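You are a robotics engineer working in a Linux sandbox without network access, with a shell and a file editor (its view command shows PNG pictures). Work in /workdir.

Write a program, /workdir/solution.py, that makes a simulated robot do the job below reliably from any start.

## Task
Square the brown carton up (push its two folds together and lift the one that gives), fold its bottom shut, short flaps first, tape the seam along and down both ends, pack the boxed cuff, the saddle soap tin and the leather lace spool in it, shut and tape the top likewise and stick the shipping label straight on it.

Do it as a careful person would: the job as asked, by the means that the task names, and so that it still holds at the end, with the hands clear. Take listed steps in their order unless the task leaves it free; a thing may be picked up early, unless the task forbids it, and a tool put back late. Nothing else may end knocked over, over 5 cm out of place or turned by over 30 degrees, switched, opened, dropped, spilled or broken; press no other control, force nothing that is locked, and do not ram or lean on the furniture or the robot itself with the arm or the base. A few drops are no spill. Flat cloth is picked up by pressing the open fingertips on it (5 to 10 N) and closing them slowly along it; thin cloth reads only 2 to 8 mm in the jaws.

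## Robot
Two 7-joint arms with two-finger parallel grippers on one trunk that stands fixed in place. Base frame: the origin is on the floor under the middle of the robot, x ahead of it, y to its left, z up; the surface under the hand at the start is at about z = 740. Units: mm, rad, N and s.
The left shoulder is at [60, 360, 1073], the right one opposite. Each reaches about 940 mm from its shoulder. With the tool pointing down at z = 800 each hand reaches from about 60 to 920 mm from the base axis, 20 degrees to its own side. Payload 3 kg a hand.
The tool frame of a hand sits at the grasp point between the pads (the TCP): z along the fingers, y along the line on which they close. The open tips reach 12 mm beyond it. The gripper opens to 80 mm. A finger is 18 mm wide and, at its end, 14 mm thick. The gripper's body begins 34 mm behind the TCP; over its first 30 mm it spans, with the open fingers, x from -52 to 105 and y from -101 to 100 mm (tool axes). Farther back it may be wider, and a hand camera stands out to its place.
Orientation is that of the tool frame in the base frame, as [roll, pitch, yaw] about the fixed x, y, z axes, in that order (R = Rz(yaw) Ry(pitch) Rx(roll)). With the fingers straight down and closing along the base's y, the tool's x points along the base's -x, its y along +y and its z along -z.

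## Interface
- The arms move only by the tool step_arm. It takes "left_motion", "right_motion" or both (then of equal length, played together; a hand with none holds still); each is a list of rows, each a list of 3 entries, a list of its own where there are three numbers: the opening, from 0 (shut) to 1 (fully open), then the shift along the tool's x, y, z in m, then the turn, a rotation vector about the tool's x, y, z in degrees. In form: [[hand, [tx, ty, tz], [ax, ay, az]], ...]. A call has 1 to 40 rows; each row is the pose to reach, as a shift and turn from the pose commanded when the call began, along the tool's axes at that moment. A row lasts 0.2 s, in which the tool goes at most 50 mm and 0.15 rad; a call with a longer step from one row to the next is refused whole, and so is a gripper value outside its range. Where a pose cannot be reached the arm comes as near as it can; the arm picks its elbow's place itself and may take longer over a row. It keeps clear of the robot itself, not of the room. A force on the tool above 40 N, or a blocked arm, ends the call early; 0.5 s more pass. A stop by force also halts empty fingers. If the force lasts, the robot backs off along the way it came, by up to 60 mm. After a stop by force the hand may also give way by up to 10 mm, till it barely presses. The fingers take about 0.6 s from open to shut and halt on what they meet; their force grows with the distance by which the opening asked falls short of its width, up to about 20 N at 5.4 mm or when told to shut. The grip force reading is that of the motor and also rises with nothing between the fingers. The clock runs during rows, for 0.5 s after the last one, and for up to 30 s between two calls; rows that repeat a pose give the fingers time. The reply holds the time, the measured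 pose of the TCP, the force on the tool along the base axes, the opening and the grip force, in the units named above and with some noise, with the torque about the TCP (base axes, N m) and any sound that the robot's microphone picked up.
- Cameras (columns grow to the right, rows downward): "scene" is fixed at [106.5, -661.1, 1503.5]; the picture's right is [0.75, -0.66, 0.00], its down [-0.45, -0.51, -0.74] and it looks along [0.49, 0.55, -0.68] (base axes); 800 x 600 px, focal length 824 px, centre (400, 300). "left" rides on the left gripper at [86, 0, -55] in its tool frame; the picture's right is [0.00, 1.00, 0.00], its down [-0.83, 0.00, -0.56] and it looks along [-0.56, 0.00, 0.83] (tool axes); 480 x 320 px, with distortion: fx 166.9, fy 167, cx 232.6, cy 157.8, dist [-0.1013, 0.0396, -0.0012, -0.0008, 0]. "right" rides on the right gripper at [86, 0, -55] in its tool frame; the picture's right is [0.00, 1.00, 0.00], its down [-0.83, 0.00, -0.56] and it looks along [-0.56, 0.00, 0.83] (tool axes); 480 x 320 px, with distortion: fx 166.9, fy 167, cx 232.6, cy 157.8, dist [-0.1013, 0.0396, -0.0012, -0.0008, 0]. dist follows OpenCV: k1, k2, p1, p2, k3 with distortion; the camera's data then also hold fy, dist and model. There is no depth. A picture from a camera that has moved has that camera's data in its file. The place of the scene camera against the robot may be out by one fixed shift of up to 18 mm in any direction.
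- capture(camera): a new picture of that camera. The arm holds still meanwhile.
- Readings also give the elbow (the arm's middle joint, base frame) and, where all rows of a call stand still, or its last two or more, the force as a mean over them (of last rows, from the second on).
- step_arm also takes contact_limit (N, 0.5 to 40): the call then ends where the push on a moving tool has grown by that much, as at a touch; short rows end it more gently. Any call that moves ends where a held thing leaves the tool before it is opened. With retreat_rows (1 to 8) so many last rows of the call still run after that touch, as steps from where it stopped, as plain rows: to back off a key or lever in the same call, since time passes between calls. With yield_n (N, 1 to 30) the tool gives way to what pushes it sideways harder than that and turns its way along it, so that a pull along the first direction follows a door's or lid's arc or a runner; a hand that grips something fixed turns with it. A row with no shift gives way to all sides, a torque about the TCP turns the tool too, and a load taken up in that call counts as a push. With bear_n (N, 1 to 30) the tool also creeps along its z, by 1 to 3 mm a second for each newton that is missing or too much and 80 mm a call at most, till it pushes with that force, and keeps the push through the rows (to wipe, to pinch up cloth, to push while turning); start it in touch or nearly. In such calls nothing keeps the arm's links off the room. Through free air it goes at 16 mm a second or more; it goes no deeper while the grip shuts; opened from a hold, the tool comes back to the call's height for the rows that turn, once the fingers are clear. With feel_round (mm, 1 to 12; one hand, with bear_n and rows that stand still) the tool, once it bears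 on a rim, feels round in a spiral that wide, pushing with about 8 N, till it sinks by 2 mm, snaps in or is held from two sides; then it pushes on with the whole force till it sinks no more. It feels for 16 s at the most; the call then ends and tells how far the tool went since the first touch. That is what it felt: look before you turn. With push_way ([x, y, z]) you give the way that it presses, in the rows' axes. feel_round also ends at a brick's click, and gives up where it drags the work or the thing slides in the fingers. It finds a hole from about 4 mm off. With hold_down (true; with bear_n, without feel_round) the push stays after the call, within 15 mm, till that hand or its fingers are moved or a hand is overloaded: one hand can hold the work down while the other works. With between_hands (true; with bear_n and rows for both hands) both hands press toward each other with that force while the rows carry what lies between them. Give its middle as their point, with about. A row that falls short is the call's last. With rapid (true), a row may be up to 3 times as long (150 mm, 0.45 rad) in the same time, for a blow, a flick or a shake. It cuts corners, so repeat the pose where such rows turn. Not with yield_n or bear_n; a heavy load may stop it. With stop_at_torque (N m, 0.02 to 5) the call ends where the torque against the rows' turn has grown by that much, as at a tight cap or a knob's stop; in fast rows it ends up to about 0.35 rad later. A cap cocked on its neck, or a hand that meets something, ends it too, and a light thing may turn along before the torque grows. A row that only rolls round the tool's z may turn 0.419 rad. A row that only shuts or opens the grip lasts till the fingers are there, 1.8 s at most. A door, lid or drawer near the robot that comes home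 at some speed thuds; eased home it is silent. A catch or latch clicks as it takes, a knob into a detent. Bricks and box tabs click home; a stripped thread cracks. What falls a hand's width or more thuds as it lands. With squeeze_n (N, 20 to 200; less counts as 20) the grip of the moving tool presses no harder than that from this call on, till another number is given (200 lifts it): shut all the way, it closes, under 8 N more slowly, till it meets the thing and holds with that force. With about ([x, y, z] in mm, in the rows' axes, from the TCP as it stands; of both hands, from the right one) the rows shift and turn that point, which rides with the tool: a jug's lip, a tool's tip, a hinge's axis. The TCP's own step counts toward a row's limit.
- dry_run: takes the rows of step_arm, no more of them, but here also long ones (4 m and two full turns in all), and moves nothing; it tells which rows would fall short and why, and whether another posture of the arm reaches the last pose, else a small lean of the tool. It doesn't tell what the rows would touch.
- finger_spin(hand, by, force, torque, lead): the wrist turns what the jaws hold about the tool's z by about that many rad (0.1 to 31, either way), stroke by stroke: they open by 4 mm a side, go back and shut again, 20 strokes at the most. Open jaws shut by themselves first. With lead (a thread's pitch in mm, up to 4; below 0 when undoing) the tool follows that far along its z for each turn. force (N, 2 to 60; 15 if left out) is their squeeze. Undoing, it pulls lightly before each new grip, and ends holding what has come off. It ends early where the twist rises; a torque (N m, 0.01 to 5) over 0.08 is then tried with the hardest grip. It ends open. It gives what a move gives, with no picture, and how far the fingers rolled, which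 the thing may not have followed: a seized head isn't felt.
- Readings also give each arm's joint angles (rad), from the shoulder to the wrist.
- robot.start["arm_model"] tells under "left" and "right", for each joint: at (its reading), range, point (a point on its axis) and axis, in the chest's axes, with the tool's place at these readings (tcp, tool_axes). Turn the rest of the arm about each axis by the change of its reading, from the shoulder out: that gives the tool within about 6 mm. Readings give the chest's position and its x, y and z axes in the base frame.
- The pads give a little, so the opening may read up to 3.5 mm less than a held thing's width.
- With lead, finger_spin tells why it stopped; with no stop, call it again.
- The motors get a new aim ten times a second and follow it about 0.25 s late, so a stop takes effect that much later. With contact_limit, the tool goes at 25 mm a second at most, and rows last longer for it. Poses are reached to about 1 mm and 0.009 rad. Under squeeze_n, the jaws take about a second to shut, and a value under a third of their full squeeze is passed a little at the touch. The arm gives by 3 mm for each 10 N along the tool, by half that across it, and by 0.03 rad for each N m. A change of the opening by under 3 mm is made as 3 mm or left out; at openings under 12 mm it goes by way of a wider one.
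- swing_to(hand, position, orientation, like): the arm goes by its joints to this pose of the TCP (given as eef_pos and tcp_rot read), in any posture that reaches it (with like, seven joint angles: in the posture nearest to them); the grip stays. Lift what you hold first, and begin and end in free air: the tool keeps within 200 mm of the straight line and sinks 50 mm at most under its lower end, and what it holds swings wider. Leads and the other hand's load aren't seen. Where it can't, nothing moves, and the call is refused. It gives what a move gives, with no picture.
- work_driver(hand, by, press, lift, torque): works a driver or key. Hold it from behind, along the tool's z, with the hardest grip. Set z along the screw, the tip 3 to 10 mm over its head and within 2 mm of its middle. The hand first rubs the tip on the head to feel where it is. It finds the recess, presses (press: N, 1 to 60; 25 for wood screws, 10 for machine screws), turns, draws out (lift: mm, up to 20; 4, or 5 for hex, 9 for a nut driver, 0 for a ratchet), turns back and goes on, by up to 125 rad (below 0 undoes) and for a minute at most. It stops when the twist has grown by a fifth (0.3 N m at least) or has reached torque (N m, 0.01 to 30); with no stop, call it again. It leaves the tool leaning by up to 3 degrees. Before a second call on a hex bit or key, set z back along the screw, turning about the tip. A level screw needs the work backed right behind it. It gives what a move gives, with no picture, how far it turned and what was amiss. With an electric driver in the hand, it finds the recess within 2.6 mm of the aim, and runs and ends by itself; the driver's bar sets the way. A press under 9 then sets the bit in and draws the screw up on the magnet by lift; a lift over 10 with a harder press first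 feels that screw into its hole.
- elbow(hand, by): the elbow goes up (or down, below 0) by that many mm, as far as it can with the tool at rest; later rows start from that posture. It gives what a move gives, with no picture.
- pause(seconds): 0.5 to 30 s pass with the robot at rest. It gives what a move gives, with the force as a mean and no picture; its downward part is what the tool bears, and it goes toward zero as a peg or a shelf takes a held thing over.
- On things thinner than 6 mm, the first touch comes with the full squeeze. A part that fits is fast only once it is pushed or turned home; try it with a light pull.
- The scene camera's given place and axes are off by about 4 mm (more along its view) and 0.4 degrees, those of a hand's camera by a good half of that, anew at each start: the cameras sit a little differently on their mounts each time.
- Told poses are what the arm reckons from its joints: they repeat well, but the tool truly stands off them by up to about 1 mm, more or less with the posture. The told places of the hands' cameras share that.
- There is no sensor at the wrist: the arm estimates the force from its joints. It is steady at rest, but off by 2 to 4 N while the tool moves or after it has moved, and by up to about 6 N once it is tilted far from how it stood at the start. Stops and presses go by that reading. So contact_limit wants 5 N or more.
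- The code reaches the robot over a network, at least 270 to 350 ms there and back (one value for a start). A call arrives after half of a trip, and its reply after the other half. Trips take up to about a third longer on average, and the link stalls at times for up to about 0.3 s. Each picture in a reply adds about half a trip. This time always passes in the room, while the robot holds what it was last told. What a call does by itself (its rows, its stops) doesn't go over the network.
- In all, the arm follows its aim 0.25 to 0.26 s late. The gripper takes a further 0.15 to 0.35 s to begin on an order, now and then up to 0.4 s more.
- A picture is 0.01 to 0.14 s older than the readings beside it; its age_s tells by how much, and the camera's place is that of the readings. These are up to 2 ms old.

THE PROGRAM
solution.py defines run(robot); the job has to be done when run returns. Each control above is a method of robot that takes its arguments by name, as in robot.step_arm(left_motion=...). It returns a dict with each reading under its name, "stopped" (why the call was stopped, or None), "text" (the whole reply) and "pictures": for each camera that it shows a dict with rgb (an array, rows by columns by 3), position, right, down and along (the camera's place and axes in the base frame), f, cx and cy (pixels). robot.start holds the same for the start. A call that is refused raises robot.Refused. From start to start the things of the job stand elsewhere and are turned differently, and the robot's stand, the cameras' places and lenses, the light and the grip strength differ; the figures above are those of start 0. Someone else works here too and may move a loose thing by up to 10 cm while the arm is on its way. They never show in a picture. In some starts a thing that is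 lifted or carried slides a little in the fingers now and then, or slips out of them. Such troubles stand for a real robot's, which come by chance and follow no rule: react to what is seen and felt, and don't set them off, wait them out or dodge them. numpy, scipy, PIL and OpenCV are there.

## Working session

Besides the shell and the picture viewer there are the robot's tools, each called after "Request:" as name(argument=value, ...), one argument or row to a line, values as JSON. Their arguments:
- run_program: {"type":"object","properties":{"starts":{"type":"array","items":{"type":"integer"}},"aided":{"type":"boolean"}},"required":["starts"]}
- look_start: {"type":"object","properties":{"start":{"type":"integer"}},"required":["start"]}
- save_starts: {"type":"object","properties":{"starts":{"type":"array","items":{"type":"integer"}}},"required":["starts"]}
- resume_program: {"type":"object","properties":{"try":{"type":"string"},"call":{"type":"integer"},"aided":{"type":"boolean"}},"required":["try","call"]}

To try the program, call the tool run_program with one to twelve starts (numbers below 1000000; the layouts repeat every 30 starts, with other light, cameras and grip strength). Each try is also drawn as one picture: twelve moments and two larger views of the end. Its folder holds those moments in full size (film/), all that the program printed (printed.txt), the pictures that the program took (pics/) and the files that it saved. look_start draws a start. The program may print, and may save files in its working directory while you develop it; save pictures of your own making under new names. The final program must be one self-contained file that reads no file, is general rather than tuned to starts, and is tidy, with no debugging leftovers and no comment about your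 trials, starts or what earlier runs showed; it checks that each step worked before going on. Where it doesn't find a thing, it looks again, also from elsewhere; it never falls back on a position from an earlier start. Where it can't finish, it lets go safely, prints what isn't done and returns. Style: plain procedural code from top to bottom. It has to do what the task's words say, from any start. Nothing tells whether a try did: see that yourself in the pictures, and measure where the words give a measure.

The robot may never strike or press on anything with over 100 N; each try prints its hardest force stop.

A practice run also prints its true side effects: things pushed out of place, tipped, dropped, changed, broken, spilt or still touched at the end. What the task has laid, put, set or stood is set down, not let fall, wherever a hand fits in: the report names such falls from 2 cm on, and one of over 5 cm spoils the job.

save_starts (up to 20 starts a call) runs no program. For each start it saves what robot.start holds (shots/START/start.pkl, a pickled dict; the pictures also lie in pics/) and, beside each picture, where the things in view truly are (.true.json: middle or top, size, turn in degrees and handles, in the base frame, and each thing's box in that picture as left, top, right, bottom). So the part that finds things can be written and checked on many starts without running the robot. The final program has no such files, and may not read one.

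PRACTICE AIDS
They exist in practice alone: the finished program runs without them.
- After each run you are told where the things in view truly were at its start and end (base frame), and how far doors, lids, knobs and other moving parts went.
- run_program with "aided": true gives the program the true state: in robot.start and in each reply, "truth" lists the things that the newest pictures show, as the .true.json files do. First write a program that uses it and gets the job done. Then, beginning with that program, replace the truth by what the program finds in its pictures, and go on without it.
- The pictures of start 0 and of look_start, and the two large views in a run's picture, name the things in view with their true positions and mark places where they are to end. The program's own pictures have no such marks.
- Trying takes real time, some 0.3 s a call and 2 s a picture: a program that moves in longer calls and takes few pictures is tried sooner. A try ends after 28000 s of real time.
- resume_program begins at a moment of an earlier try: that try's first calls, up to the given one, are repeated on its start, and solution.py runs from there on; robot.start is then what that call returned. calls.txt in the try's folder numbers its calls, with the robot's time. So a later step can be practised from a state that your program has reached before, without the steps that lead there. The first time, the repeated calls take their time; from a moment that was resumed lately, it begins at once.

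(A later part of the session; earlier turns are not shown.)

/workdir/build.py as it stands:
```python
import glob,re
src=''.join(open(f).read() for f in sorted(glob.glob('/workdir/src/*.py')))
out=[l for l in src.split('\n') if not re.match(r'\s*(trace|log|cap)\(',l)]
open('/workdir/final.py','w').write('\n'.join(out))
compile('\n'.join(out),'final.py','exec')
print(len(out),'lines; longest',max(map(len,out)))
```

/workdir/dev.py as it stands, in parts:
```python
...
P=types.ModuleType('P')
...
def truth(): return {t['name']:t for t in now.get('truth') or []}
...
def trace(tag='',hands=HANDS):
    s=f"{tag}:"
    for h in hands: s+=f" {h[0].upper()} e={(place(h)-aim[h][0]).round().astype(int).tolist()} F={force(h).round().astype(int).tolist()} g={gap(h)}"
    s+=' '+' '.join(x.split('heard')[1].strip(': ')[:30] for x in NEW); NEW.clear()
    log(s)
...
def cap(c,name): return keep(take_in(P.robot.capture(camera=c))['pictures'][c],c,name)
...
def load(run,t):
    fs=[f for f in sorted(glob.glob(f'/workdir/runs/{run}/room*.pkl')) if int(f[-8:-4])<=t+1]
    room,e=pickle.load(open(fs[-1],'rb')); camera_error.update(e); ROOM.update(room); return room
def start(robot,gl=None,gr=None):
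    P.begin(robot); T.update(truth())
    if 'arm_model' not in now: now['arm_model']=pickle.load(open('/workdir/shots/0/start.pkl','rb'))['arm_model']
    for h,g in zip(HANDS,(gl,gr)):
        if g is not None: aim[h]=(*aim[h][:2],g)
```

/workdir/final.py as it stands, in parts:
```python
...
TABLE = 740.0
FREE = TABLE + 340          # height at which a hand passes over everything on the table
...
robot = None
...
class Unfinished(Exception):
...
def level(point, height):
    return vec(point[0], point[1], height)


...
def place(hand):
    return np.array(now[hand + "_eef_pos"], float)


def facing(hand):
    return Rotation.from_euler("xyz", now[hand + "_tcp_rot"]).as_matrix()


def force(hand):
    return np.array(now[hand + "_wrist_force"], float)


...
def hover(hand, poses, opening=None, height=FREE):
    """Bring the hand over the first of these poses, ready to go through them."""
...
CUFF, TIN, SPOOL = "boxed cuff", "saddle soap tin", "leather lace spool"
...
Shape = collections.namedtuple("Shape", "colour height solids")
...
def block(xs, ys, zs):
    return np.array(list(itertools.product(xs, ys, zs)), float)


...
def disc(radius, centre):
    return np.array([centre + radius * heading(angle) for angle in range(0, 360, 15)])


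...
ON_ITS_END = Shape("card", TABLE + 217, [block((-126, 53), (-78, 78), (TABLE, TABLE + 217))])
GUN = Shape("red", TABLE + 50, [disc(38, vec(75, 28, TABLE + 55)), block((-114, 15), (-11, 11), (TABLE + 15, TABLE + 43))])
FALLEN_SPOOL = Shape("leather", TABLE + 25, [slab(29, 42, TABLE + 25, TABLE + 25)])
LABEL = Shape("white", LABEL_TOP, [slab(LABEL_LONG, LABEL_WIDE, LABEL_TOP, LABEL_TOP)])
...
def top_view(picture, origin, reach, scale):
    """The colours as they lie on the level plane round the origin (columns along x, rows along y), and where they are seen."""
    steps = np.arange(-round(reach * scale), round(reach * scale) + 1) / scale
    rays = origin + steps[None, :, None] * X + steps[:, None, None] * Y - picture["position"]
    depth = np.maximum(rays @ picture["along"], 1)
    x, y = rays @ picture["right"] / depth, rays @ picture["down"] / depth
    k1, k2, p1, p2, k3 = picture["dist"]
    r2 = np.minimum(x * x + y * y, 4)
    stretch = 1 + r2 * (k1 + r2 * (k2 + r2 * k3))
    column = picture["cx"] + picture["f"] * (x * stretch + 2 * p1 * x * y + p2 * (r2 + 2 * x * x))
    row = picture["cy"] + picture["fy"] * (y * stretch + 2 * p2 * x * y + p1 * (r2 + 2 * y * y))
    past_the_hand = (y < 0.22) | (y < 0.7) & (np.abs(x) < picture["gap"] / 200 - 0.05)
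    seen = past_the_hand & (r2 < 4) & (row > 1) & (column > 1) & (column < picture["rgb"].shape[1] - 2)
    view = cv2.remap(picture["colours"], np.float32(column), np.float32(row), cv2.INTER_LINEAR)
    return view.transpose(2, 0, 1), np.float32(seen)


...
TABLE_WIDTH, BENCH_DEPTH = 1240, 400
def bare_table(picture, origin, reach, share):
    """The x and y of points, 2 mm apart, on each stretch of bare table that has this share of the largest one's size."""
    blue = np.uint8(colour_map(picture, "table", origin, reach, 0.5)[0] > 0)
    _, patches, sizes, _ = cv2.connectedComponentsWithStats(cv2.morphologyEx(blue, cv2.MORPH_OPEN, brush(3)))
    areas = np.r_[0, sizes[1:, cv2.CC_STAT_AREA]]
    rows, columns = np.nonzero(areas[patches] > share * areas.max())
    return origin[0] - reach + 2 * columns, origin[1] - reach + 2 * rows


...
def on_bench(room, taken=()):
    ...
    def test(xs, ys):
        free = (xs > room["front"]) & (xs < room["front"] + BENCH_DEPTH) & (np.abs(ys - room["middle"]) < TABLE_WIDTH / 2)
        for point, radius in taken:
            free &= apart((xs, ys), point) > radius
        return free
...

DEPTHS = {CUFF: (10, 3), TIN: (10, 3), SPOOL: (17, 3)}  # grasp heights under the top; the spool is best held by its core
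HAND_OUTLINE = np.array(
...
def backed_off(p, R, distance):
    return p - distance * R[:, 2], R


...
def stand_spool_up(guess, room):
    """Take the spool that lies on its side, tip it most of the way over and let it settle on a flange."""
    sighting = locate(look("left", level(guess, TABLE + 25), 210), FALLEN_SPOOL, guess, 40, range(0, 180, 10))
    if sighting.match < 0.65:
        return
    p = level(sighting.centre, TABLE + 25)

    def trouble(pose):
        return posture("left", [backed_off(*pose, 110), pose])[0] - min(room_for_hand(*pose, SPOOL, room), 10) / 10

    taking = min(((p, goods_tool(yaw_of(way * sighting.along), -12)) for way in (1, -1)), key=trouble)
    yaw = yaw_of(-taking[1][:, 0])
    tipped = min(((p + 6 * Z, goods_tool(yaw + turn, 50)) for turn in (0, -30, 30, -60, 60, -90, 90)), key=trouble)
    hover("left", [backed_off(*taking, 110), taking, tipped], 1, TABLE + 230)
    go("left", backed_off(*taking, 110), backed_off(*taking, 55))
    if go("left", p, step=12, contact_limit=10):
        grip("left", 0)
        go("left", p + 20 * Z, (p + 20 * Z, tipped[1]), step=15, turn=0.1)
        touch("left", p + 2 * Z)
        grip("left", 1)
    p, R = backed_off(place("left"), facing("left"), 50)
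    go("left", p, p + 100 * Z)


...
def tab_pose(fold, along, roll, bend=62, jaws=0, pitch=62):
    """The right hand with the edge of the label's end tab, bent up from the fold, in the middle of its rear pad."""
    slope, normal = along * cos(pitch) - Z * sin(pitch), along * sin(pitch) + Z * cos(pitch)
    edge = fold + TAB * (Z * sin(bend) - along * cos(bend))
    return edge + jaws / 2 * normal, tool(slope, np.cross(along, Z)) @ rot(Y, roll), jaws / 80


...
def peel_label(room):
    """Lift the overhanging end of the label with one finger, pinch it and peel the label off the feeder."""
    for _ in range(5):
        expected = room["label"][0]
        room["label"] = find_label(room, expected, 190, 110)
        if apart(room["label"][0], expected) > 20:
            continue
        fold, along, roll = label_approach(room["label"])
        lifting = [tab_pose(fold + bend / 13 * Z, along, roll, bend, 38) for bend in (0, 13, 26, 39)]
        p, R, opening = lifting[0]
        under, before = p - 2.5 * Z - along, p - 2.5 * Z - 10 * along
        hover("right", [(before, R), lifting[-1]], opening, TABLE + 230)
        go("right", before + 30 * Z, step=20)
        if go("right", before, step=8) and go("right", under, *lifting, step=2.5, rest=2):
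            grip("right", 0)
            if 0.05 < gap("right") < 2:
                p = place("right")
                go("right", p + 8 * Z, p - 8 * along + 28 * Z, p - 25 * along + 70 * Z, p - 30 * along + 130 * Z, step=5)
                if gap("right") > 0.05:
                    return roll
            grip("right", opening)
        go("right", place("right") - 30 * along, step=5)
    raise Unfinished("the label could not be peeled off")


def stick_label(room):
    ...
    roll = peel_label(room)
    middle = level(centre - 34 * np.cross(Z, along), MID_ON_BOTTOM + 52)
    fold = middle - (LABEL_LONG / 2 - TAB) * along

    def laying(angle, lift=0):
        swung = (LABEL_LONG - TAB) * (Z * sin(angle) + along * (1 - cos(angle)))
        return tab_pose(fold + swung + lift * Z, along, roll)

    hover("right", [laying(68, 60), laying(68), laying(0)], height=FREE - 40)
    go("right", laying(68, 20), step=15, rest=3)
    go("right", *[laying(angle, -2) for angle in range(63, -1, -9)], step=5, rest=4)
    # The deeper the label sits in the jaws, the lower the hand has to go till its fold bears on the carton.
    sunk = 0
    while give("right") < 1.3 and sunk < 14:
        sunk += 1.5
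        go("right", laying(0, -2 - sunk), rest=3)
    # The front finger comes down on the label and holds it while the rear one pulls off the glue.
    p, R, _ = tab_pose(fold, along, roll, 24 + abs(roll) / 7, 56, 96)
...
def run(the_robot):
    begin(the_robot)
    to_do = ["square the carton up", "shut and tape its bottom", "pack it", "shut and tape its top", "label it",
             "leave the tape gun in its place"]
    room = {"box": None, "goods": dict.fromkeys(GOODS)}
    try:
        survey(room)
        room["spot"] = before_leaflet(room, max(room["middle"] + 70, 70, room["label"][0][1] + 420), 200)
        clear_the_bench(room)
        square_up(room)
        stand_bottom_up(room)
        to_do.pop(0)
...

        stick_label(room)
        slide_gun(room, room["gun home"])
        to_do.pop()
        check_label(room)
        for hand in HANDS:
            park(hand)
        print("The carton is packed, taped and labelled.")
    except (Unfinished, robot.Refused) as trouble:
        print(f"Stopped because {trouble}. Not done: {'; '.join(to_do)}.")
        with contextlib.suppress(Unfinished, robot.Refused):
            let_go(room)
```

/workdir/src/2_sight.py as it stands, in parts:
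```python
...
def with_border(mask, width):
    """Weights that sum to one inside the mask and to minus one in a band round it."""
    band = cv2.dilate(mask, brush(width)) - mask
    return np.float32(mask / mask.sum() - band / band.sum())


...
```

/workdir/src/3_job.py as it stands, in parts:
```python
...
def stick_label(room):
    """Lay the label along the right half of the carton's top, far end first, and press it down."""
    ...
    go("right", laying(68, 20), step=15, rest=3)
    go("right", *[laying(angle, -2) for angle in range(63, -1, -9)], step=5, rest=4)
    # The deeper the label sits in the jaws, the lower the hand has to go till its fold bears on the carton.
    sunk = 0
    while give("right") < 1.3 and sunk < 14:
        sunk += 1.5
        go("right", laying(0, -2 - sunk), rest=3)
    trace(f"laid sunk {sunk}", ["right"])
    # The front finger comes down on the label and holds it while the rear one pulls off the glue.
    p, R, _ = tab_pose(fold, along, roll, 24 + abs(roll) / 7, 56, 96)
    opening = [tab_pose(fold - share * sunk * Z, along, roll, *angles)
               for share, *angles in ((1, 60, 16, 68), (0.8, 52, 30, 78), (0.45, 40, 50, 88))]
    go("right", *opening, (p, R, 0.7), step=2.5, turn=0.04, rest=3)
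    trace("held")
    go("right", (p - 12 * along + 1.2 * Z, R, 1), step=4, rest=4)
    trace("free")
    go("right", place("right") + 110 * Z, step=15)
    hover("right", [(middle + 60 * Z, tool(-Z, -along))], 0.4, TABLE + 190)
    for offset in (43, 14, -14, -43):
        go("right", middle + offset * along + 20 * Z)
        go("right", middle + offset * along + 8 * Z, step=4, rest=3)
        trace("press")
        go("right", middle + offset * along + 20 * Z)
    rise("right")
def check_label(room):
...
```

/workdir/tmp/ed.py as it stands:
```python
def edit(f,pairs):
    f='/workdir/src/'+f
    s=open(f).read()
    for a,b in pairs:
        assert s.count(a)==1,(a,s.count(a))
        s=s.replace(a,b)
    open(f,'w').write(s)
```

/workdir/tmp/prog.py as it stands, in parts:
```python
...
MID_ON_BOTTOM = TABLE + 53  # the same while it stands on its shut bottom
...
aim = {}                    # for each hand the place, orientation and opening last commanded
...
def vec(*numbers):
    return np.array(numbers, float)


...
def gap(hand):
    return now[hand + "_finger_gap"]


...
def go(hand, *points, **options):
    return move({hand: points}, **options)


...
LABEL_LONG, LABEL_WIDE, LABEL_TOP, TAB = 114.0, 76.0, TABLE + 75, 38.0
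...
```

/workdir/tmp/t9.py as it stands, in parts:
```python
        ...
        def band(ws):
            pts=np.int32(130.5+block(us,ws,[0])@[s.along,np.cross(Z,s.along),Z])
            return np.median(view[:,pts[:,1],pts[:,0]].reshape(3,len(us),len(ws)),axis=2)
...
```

```bash
cd /workdir; grep -h -E "label bite|laid|label on box" runs/116_start*/log.txt | sed 's/.*\] label bite/bite/; s/.*laid//; s/ g=.*//; s/.*label on box//' | paste - - - | cut -c1-100; grep -v cramped runs/116_start258/log.txt | grep -A30 "^\[17[0-9][0-9]\]" | head -24 | cut -c1-220; grep -E " 17[5-8][0-9]\.[0-9] s" runs/116_start258/calls.txt | tr '\n' ';'
```

```text
bite -0.2	 sunk 0: R e=[-1, 3, 2] F=[2, 1, 8]	 [ -2. -30.] 0.4 0.77
bite -2.2	 sunk 0: R e=[1, 0, 4] F=[-1, 0, 8]	 [  3. -33.] -0.2 0.85
bite -3.1	 sunk 0: R e=[1, 1, 3] F=[2, 1, 7]	 [  3. -32.] -0.6 0.78
bite 1.5	 sunk 1.5: R e=[-1, 0, 3] F=[1, -4, 8]	 [ -2. -33.] -0.9 0.65
bite 0.5	 sunk 0: R e=[-1, 2, 2] F=[-1, -1, 5]	 [ -1. -32.] -0.1 0.73
bite -0.5	 sunk 0: R e=[0, 0, 2] F=[-1, -4, 6]	 [  1. -34.] -0.6 0.83
bite -1.2	 sunk 0: R e=[0, 0, 2] F=[1, 0, 8]	 [  3. -33.] 0.2 0.76
bite -2.0	 sunk 0: R e=[1, 0, 3] F=[-2, -4, 4]	 [  2. -32.] -0.3 0.84
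bite -2.0	 sunk 0: R e=[0, -1, 3] F=[4, 0, 8]	 [ -0. -39.] -1.7 0.81
bite -1.7	 sunk 0: R e=[0, 0, 2] F=[0, 0, 6]	
[1713] top [0.9  0.86]
[1713] box 0 [0.91 0.88]
[1713] see box [491.  72.] 0.5 err [ 0.2 -0.6] bbf=90 btf=90 bw=92 ftf=90 lbf=90 ltf=91 lw=88 rtf=93
[1718] seam [0.5 0.6 0.6 0.6 0.7 0.7 0.7 0.7 0.8 0.8 0.8 0.8 0.8 0.8 0.7 0.7 0.6 0.5
 0.4]
[1718] sounds missing set() bare 0
[1731] see label [ 535. -467.] -10.3 err [-0.3 -0. ] -0.3 
[1749] label pinched roll 35 gap 0.3 q=[-0.11  0.17  0.    2.56 -1.61  0.64  0.13]: L e=[0, 0, 0] F=[0, 0, -1] g=79.9 R e=[0, 0, 0] F=[-1, 1, -1] g=0.3 
[1756] peeled gap 0.3: L e=[0, 0, 0] F=[-1, 0, -1] g=79.9 R e=[0, 0, 0] F=[-1, 1, -1] g=0.3 
[1756] label bite -1.7
[1772] laid sunk 0: R e=[0, 0, 2] F=[0, 0, 6] g=0.3 
[1775] !! ['stick_label:1615', 'run:1680'] stopped in row 11 (right hand): the force on the tool passed its limit at 92 N (the readin []
[1775] held: L e=[1, 0, 0] F=[0, 0, 0] g=79.9 R e=[0, 0, 0] F=[0, 0, -2] g=39.9 rip, thud, thud
[1781] free: L e=[0, 0, 0] F=[-1, 0, 0] g=79.9 R e=[-1, 0, 1] F=[0, 2, 0] g=79.7 thud, thud, thud
[1792] press: L e=[0, 0, 0] F=[-1, 1, 0] g=79.9 R e=[-1, 0, 0] F=[-1, 0, -1] g=32.1 
[1796] press: L e=[0, 0, 0] F=[-1, 1, -1] g=79.9 R e=[0, -1, 0] F=[-1, 0, 0] g=32.1 
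[1800] press: L e=[0, 0, 0] F=[0, 1, -2] g=79.9 R e=[-1, -1, 0] F=[0, 0, -1] g=32.1 
[1805] press: L e=[0, 0, 0] F=[0, 0, -1] g=79.9 R e=[-1, -1, 0] F=[-1, 0, -1] g=32.1 
[1814] see gun [ 449. -349.] 85.6 err [ 0.2 -0.8] -0.4 
[1819] roll force 9.8
[1830] see gun [ 391. -493.] 84.4 err [0.1 0. ] -0.6 
[1836] box 0 [0.08]
[1841] box 0 [0.19]
[1845] box 0 [0.]
772 1755.9 s step_arm;773 1756.4 s capture;774 1757.9 s step_arm;775 1761.4 s swing_to;776 1764.7 s step_arm;777 1771.7 s step_arm;778 1774.8 s step_arm;779 1780.8 s step_arm;780 1783.5 s step_arm;781 1786.5 s swing_to;782 1788.4 s step_arm;783 1789.6 s step_arm;
```

View /workdir/runs/116_start258/film.png

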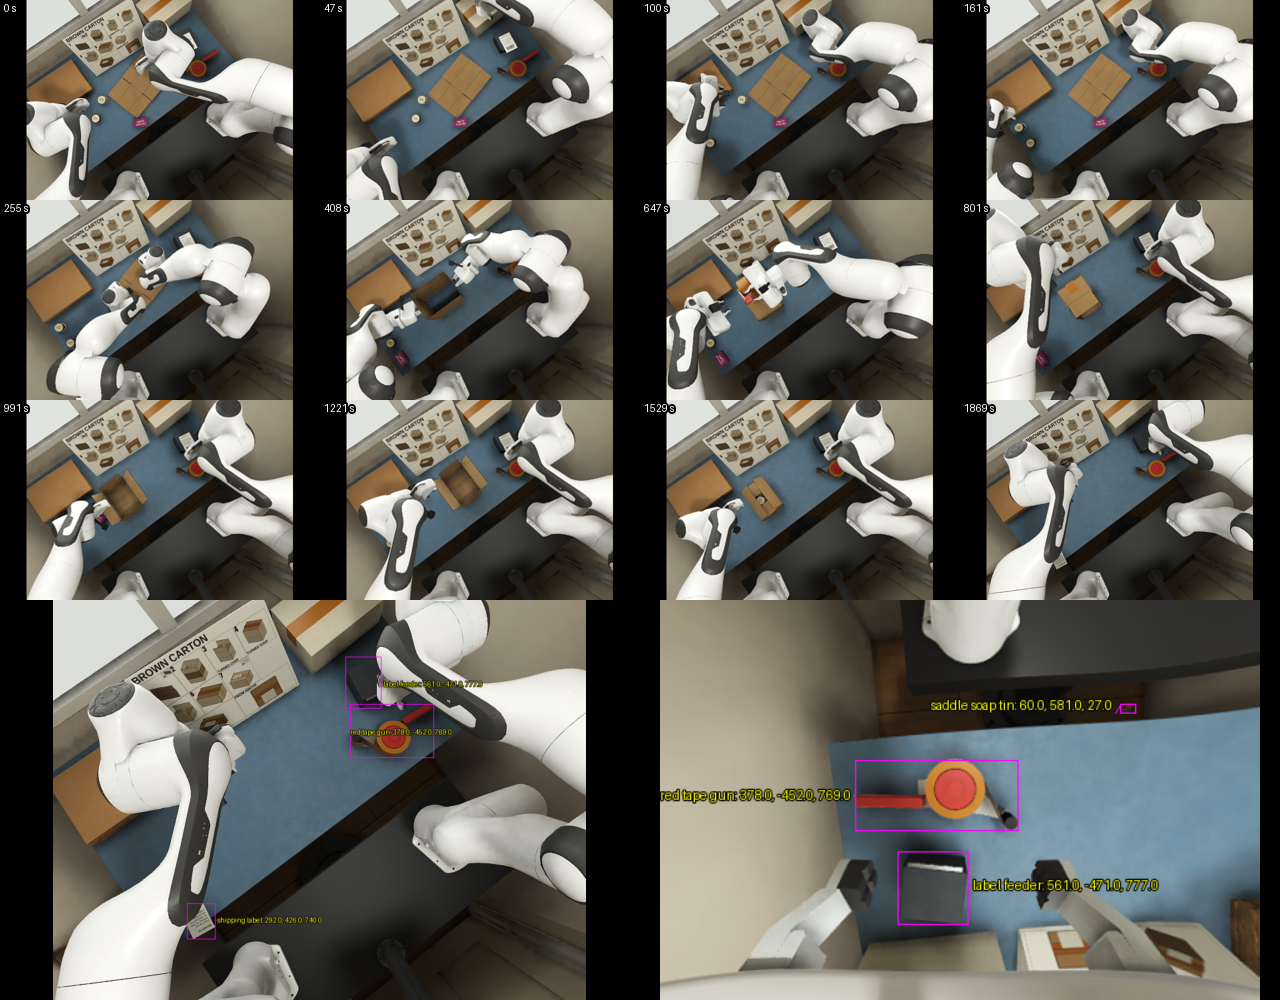

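```bash
cd /workdir; cat > solution.py <<'E'
import sys; sys.path.insert(0,'/workdir')
import dev; from dev import *
def lab(tag):
    cap('right',tag+'_r'); t=truth().get('shipping label')
    if t: print(tag,(place('right')-aim['right'][0]).round(1),force('right'),gap('right'),[t[k] for k in ('centre','yaw','foot_top_z')],truth().get('brown carton',{}).get('centre'))
def run(robot):
    start(robot,1,0); room=load('116_start258',1772)
    centre,along=room['box']; roll=35
    middle = level(centre - 34 * np.cross(Z, along), MID_ON_BOTTOM + 52)
    fold = middle - (LABEL_LONG / 2 - TAB) * along
    aim['right']=tab_pose(fold-2*Z,along,roll)
    p, R, _ = tab_pose(fold, along, roll, 24 + abs(roll) / 7, 56, 96)
    opening = [tab_pose(fold, along, roll, *angles) for share, *angles in ((1, 60, 16, 68), (0.8, 52, 30, 78), (0.45, 40, 50, 88))]
    go("right", *opening, (p, R, 0.7), step=2.5, turn=0.04, rest=3)
    lab('held')
E
```

```text
(no output)
```

Request:
resume_program(
  try="116_start258",
  call=777,
  aided=true,
)

```text
start 258: the program ran to its end; ended at 1778 s after 2 calls; force stops 0; side effects: order label is still touched; order carton front top is still touched; picture: runs/117_start258/film.png
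truly, at the start (base frame, mm): brown carton middle [492.0, 12.0, 742.0], turned -75.0 degrees; boxed cuff middle [311.0, 75.0, 758.0], turned 62.0 degrees; brown carton inside top [449.0, 0.0, 818.0], turned -75.0 degrees; saddle soap tin middle [502.0, 288.0, 753.0], turned 30.0 degrees; leather lace spool middle [575.0, 187.0, 758.0], turned -156.0 degrees; shipping label middle [535.0, -467.0, 815.0], turned -100.0 degrees; brown carton back bottom flap middle [445.0, -156.0, 751.0], turned to 0.0 degrees (shut 90.0, open 0.0); brown carton back wall middle [531.0, -133.0, 751.0], turned to 178.0 degrees (shut 90.0, open 0.0); brown carton back top flap middle [617.0, -110.0, 751.0], turned to 0.0 degrees (shut 90.0, open 0.0); brown carton left top flap middle [567.0, 63.0, 748.0], turned to 0.0 degrees (shut 90.0, open 0.0); brown carton front bottom flap middle [406.0, -11.0, 742.0], turned to 0.0 degrees (shut 90.0, open 0.0); brown carton left wall middle [484.0, 41.0, 748.0], turned to 2.0 degrees (shut 90.0, open 0.0); brown carton left bottom flap middle [402.0, 19.0, 748.0], turned to 0.0 degrees (shut 90.0, open 0.0); brown carton front top flap middle [578.0, 35.0, 742.0], turned to 0.0 degrees (shut 90.0, open 0.0); red tape gun middle [375.0, -460.0, 769.0], turned 86.0 degrees; card bundle middle [790.0, 375.0, 761.0], turned -90.0 degrees
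truly, at the end (base frame, mm): brown carton middle [495.0, -5.0, 792.0], turned -180.0 degrees; boxed cuff middle [490.0, 60.0, 761.0], turned 90.0 degrees; brown carton inside top [495.0, 72.0, 748.0], turned -180.0 degrees; saddle soap tin middle [490.0, 32.0, 793.0], turned 135.0 degrees; leather lace spool middle [491.0, 91.0, 797.0], turned 162.0 degrees; shipping label middle [494.0, 37.0, 853.0], turned -89.0 degrees; brown carton front top flap middle [495.0, 33.0, 843.0], turned to 90.3 degrees (shut 90.0, open 0.0); brown carton right top flap middle [423.0, 73.0, 837.0], turned to 93.2 degrees (shut 90.0, open 0.0); brown carton back top flap middle [488.0, 110.0, 843.0], turned to 90.3 degrees (shut 90.0, open 0.0); brown carton left top flap middle [560.0, 70.0, 839.0], turned to 90.9 degrees (shut 90.0, open 0.0); brown carton right wall middle [385.0, 71.0, 792.0], turned to 87.6 degrees (shut 90.0, open 0.0); brown carton front bottom flap middle [495.0, 33.0, 742.0], turned to 90.0 degrees (shut 90.0, open 0.0); brown carton back wall middle [488.0, 148.0, 792.0], turned to 92.4 degrees (shut 90.0, open 0.0); brown carton back bottom flap middle [488.0, 110.0, 742.0], turned to 90.0 degrees (shut 90.0, open 0.0); brown carton left wall middle [598.0, 72.0, 792.0], turned to 87.6 degrees (shut 90.0, open 0.0); brown carton left bottom flap middle [560.0, 70.0, 745.0], turned to 89.7 degrees (shut 90.0, open 0.0)
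truly, parts that move: brown carton back bottom flap turns from 90 (shut) to 0 (open) degrees: 0 at the start, 0 to 90.4 on the way, 90 at the end; brown carton back wall turns from 90 (shut) to 0 (open) degrees: 178 at the start, 45 to 178 on the way, 92.4 at the end; brown carton back top flap turns from 90 (shut) to 0 (open) degrees: 0 at the start, -67.3 to 90.4 on the way, 90.3 at the end; brown carton left top flap turns from 90 (shut) to 0 (open) degrees: 0 at the start, 0 to 149.8 on the way, 90.9 at the end; brown carton front bottom flap turns from 90 (shut) to 0 (open) degrees: 0 at the start, 0 to 90.4 on the way, 90 at the end; brown carton left wall turns from 90 (shut) to 0 (open) degrees: 2 at the start, 2 to 135 on the way, 87.6 at the end; brown carton left bottom flap turns from 90 (shut) to 0 (open) degrees: 0 at the start, 0 to 152 on the way, 89.7 at the end; brown carton front top flap turns from 90 (shut) to 0 (open) degrees: 0 at the start, -66.7 to 90.4 on the way, 90.3 at the end
held [ 0.3 -0.   2.6] [-1.6  0.4  6.3] 56.1 [[494.0, 37.0, 853.0], -89.0, [844.0, 861.0]] [495.0, -5.0, 792.0]
```

```bash
cd /workdir/tmp; cat > e1.py <<'E'
from ed import edit
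s=open('../src/3_job.py').read()
i=s.index('    # The front finger comes down on the label'); j=s.index('    trace("free")')
edit('3_job.py',[
(s[i:j],'''    # The jaws open bit by bit. The front finger comes down on the label and holds it while the rear one pulls off the glue.
    stages = (0, 16, 30, 50, 56)
    bends, pitches, depths = (62, 60, 52, 40, 24 + abs(roll) / 7), (62, 68, 78, 88, 96), sunk * vec(1, 1, 0.8, 0.45, 0)
    go("right", *[tab_pose(fold - np.interp(jaws, stages, depths) * Z, along, roll, np.interp(jaws, stages, bends), jaws,
                           np.interp(jaws, stages, pitches)) for jaws in range(12, 57, 4)], step=2.5, turn=0.04, rest=3)
    trace("held")
    go("right", (aim["right"][0] - 12 * along + 1.2 * Z, None, 1), step=4, rest=4)
'''),
])
edit('2_sight.py',[("mask / mask.sum() - band / band.sum()","mask / max(mask.sum(), 1) - band / max(band.sum(), 1)")])
E
python e1.py; cd ..
cat > solution.py <<'E'
import sys; sys.path.insert(0,'/workdir')
import dev; from dev import *
def run(robot):
    start(robot,1,0); room=load('116_start258',1772)
    P.park=lambda *a:None; P.peel_label=lambda r:35
    P.stick_label(room); P.check_label(room); print(open('log.txt').read()[-1300:])
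E
```

```text
(no output)
```

Request:
resume_program(
  try="116_start258",
  call=773,
  aided=true,
)

```text
start 258: the program ran to its end; ended at 1814 s after 25 calls; force stops 0; side effects: pressed on lobby with the arm or base; picture: runs/118_start258/film.png
truly, at the start (base frame, mm): brown carton middle [492.0, 12.0, 742.0], turned -75.0 degrees; boxed cuff middle [311.0, 75.0, 758.0], turned 62.0 degrees; brown carton inside top [449.0, 0.0, 818.0], turned -75.0 degrees; saddle soap tin middle [502.0, 288.0, 753.0], turned 30.0 degrees; leather lace spool middle [575.0, 187.0, 758.0], turned -156.0 degrees; shipping label middle [535.0, -467.0, 815.0], turned -100.0 degrees; brown carton back bottom flap middle [445.0, -156.0, 751.0], turned to 0.0 degrees (shut 90.0, open 0.0); brown carton back wall middle [531.0, -133.0, 751.0], turned to 178.0 degrees (shut 90.0, open 0.0); brown carton back top flap middle [617.0, -110.0, 751.0], turned to 0.0 degrees (shut 90.0, open 0.0); brown carton left top flap middle [567.0, 63.0, 748.0], turned to 0.0 degrees (shut 90.0, open 0.0); brown carton front bottom flap middle [406.0, -11.0, 742.0], turned to 0.0 degrees (shut 90.0, open 0.0); brown carton left wall middle [484.0, 41.0, 748.0], turned to 2.0 degrees (shut 90.0, open 0.0); brown carton left bottom flap middle [402.0, 19.0, 748.0], turned to 0.0 degrees (shut 90.0, open 0.0); brown carton front top flap middle [578.0, 35.0, 742.0], turned to 0.0 degrees (shut 90.0, open 0.0); red tape gun middle [375.0, -460.0, 769.0], turned 86.0 degrees; card bundle middle [790.0, 375.0, 761.0], turned -90.0 degrees
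truly, at the end (base frame, mm): brown carton middle [498.0, -5.0, 792.0], turned -179.0 degrees; shipping label middle [496.0, 38.0, 845.0], turned -89.0 degrees; brown carton front top flap middle [498.0, 33.0, 843.0], turned to 90.3 degrees (shut 90.0, open 0.0); brown carton right top flap middle [425.0, 73.0, 837.0], turned to 93.1 degrees (shut 90.0, open 0.0); brown carton back top flap middle [491.0, 111.0, 843.0], turned to 90.2 degrees (shut 90.0, open 0.0); brown carton right wall middle [387.0, 71.0, 792.0], turned to 87.5 degrees (shut 90.0, open 0.0); brown carton back wall middle [490.0, 149.0, 792.0], turned to 92.5 degrees (shut 90.0, open 0.0); red tape gun middle [435.0, -308.0, 769.0], turned 86.0 degrees
truly, parts that move: brown carton back bottom flap turns from 90 (shut) to 0 (open) degrees: 0 at the start, 0 to 90.4 on the way, 90 at the end; brown carton back wall turns from 90 (shut) to 0 (open) degrees: 178 at the start, 45 to 178 on the way, 92.5 at the end; brown carton back top flap turns from 90 (shut) to 0 (open) degrees: 0 at the start, -67.3 to 90.4 on the way, 90.2 at the end; brown carton left top flap turns from 90 (shut) to 0 (open) degrees: 0 at the start, 0 to 149.8 on the way, 90.7 at the end; brown carton front bottom flap turns from 90 (shut) to 0 (open) degrees: 0 at the start, 0 to 90.4 on the way, 90 at the end; brown carton left wall turns from 90 (shut) to 0 (open) degrees: 2 at the start, 2 to 135 on the way, 87.5 at the end; brown carton left bottom flap turns from 90 (shut) to 0 (open) degrees: 0 at the start, 0 to 152 on the way, 89.7 at the end; brown carton front top flap turns from 90 (shut) to 0 (open) degrees: 0 at the start, -66.7 to 90.4 on the way, 90.3 at the end
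[1812] !! ['find_box:710', 'check_label:1630'] stopped in row 1 (left hand): the arm was blocked; the commanded pose is now the measured  []
[1770] laid sunk 0: R e=[1, 0, 3] F=[-1, 1, 4] g=0.3 
[1776] held: L e=[0, 0, 0] F=[-1, 1, -1] g=79.9 R e=[0, 0, 3] F=[-3, -1, 4] g=56.3 
[1779] free: L e=[0, 0, 0] F=[-1, 1, 0] g=79.9 R e=[2, 0, 3] F=[1, 0, 4] g=79.9 
[1790] press: L e=[0, 0, 0] F=[-1, 0, -2] g=79.9 R e=[0, 1, 4] F=[-1, 0, 8] g=32.6 
[1794] press: L e=[0, 0, 0] F=[-1, 0, -3] g=79.9 R e=[0, 0, 4] F=[-3, -1, 8] g=32.8 
[1798] press: L e=[0, 0, 0] F=[-1, 1, -3] g=79.9 R e=[0, 0, 4] F=[-4, -2, 10] g=32.8 
[1803] press: L e=[0, 0, 0] F=[-1, 1, -3] g=79.9 R e=[0, 0, 4] F=[-2, -1, 8] g=32.8 
[1812] !! ['find_box:710', 'check_label:1630'] stopped in row 1 (left hand): the arm was blocked; the commanded pose is now the measured  []
[1812] cramped left ['find_box:710', 'check_label:1630'] [ 0.9 -1.1 -0.8  2.6 -0.7  1.5  0.5] wall 77
[1812] box 0 [0.78]
[1812] see box [494.  70.] 0.7 err [ 0.5 -1.6] 0.1 bbf=90 btf=90 bw=92 fbf=90 ftf=90 lbf=90 ltf=91 lw=88 rtf=93 rw=88
[1812] label on box [  1. -32.] 1.1 0.73
```

```bash
cd /workdir; python build.py; python -m pyflakes final.py 2>&1 | head; cat > tmp/unused.py <<'E'
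import ast,re,collections
src=open('/workdir/final.py').read(); tree=ast.parse(src)
loads=collections.Counter(n.id for n in ast.walk(tree) if isinstance(n,ast.Name) and isinstance(n.ctx,ast.Load))
for n in tree.body:
    names=[n.name] if isinstance(n,(ast.FunctionDef,ast.ClassDef)) else [m.id for t in getattr(n,'targets',[]) for m in ast.walk(t) if isinstance(m,ast.Name)]
    for k in names:
        if not loads[k]: print('unused global',k)
for f in ast.walk(tree):
    if isinstance(f,ast.FunctionDef):
        L={n.id for n in ast.walk(f) if isinstance(n,ast.Name) and isinstance(n.ctx,ast.Load)}
        S={n.id for n in ast.walk(f) if isinstance(n,ast.Name) and isinstance(n.ctx,ast.Store)}|{a.arg for a in f.args.args}
        for k in S-L-{'_'}: print('unused in',f.name,k)
        if f.end_lineno-f.lineno>45: print('long',f.name,f.end_lineno-f.lineno)
for i,l in enumerate(src.split('\n'),1):
    if len(l)>120: print(i,len(l),l.strip()[:60])
print(re.findall(r'\n\n\n\n|\n\n\n +\S.{20}',src))
E
python tmp/unused.py
```

```text
1662 lines; longest 127
python3.13: No module named pyflakes
unused in stand_spool_up R
long tape_seam 63
339 123 GUN = Shape("red", TABLE + 50, [disc(38, vec(75, 28, TABLE +
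384 127 """The colours as they lie on the level plane round the orig
545 121 """The x and y of points, 2 mm apart, on each stretch of bar
580 122 free = (xs > room["front"]) & (xs < room["front"] + BENCH_DE
752 121 DEPTHS = {CUFF: (10, 3), TIN: (10, 3), SPOOL: (17, 3)}  # gr
1558 121 go("right", p + 8 * Z, p - 8 * along + 28 * Z, p - 25 * alon
1586 124 # The jaws open bit by bit. The front finger comes down on t
1589 121 go("right", *[tab_pose(fold - np.interp(jaws, stages, depths
['\n\n\n\n']
```

```bash
cd /workdir/tmp; cat > e1.py <<'E'
from ed import edit
edit('2_sight.py',[
('''GUN = Shape("red", TABLE + 50, [disc(38, vec(75, 28, TABLE + 55)), block((-114, 15), (-11, 11), (TABLE + 15, TABLE + 43))])''',
 '''GUN = Shape("red", TABLE + 50, [disc(38, vec(75, 28, TABLE + 55)),
                                block((-114, 15), (-11, 11), (TABLE + 15, TABLE + 43))])'''),
('''    """The colours as they lie on the level plane round the origin (columns along x, rows along y), and where they are seen."""''',
 '''    """The colours on the level plane round the origin (columns along x, rows along y), and where they are seen."""'''),
('''    """The x and y of points, 2 mm apart, on each stretch of bare table that has this share of the largest one's size."""''',
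 '''    """The x and y of points, 2 mm apart, on each stretch of bare table with this share of the largest one's size."""'''),
('''        free = (xs > room["front"]) & (xs < room["front"] + BENCH_DEPTH) & (np.abs(ys - room["middle"]) < TABLE_WIDTH / 2)
''','''        free = (xs > room["front"]) & (xs < room["front"] + BENCH_DEPTH)
        free &= np.abs(ys - room["middle"]) < TABLE_WIDTH / 2
'''),
])
s=open('../src/3_job.py').read()
i=s.index('    # The jaws open bit by bit.'); j=s.index('    trace("held")\n    go("right", (aim')
edit('3_job.py',[
('''DEPTHS = {CUFF: (10, 3), TIN: (10, 3), SPOOL: (17, 3)}  # grasp heights under the top; the spool is best held by its core''',
 '''DEPTHS = {CUFF: (10, 3), TIN: (10, 3), SPOOL: (17, 3)}  # grasp heights under the top: the spool's core or flange'''),
('''    p, R = backed_off(place("left"), facing("left"), 50)
    go("left", p, p + 100 * Z)''','''    clear = backed_off(place("left"), facing("left"), 50)[0]
    go("left", clear, clear + 100 * Z)'''),
('''                p = place("right")
                go("right", p + 8 * Z, p - 8 * along + 28 * Z, p - 25 * along + 70 * Z, p - 30 * along + 130 * Z, step=5)
''','''                go("right", *[place("right") - back * along + up * Z
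                              for back, up in ((0, 8), (8, 28), (25, 70), (30, 130))], step=5)
'''),
(s[i:j],'''    go("right", *[opening_up(jaws, sunk) for jaws in range(12, 57, 4)], step=2.5, turn=0.04, rest=3)
'''),
('''    hover("right", [laying(68, 60), laying(68), laying(0)], height=FREE - 40)
''','''    def opening_up(jaws, sunk):
        """As the jaws open, the front finger comes down on the label. It holds it while the rear one pulls off."""
        bend, pitch, depth = (np.interp(jaws, (0, 16, 30, 50, 56), stages) for stages in (
            (62, 60, 52, 40, 24 + abs(roll) / 7), (62, 68, 78, 88, 96), sunk * vec(1, 1, 0.8, 0.45, 0)))
        return tab_pose(fold - depth * Z, along, roll, bend, jaws, pitch)

    hover("right", [laying(68, 60), laying(68), laying(0)], height=FREE - 40)
'''),
('''             "leave the tape gun in its place"]''','''             "put the tape gun back"]'''),
('''    except (Unfinished, robot.Refused) as trouble:
        print(f"Stopped because {trouble}. Not done: {'; '.join(to_do)}.")''','''    except (Unfinished, robot.Refused, ValueError, IndexError, cv2.error) as trouble:
        print(f"Stopped: {trouble}. Not done: {'; '.join(to_do)}.")'''),
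])
E
python e1.py; cd ..; python build.py; python tmp/unused.py; grep -n -B2 -A2 -Pzo '\n\n\n\n.*' final.py | head -5; grep -n "#" final.py | grep -v "# ----" | cut -c1-140
```

```text
1666 lines; longest 120
long tape_seam 63
['\n\n\n\n']
1:



# ---------------------------------------------------------------- shapes17:FREE = TABLE + 340          # height at which a hand passes over everything on the table
19:# The carton: half length and half width between the middles of its walls, and so on.
22:MID_ON_FLAPS = TABLE + 126  # height of the walls' middle while it stands on open flaps
23:MID_ON_BOTTOM = TABLE + 53  # the same while it stands on its shut bottom
26:now = {}                    # the newest readings
27:aim = {}                    # for each hand the place, orientation and opening last commanded
28:heard = []                  # the sounds picked up so far
221:                wait(1)  # the jaws take a moment to shut on nothing
299:SPREAD = 38                 # how far the long top flaps stay leaning out while the carton is packed
302:# A shape is a colour, the height of its main outline and convex solids: along it, to its left, and height.
349:LOOK_PITCH = 19             # with the hand pitched by this much, what lies under the camera is clear of the fingers
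350:SURE = 0.5                  # the least match that counts as found
469:    if len(yaws) == 1:  # a round lid, whose rim may or may not shine
501:    with contextlib.suppress(Unfinished):  # a picture from short of that place serves as well
713:            # From the side, a shape of the wrong height no longer fits.
754:DEPTHS = {CUFF: (10, 3), TIN: (10, 3), SPOOL: (17, 3)}  # grasp heights under the top: the spool's core or flange
777:            room["left"] + 50 - (p - 420 * R[:, 2])[1]]  # the wrist and the wall beside the table
1223:                room["gun home"] = gun  # someone has laid it elsewhere
1229:            # The gun only turns with the hand while it slides, so a short way is made longer.
1361:    low = 8 - np.clip(3.5 - give("right"), 0, 6)  # the roller's height at which it bears well on the seam
1364:        # With the roller pressed on the seam, the hand can turn itself straight on the handle.
1369:    # The first stretch of tape holds the flaps. The left hand makes way and then steadies the carton from the side.
1378:    roll(-1, (4, -38, 42), (4, -38, 53), (40, -38, 53))  # tipping the gun cuts the tape
1433:        # The wrist has come to an end, so the arm takes another posture.
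1467:    if apart(room["box"][0], centre) < 10:  # a flap that the hand has brushed shifts the outline across
1488:            return sighting  # it slipped over the carton and is not on the table, so it lies inside
1490:            # It has fallen so close by that the carton has to make way for the hand.
1589:    # The deeper the label sits in the jaws, the lower the hand has to go till its fold bears on the carton.
```

```bash
cd /workdir; python - <<'E'
s=open('src/1_base.py').read().rstrip('\n')+'\n\n'; open('src/1_base.py','w').write(s)
s=open('src/2_sight.py').read(); open('src/2_sight.py','w').write('\n'+s.lstrip('\n'))
E
python build.py; python tmp/unused.py; sed -n 290,298p final.py; cp final.py solution.py; cp final.py tmp/final_119.py
```

```text
1665 lines; longest 120
long tape_seam 63
[]
    rise(hand)
    swing(hand, vec(400, 0, FREE + 20) + aside * SIDE[hand], DOWN)


# ---------------------------------------------------------------- shapes

CUFF, TIN, SPOOL = "boxed cuff", "saddle soap tin", "leather lace spool"
GOODS = {CUFF: (85, 55, 36), TIN: (54, 54, 27), SPOOL: (50, 50, 36)}
SPREAD = 38                 # how far the long top flaps stay leaning out while the carton is packed
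```

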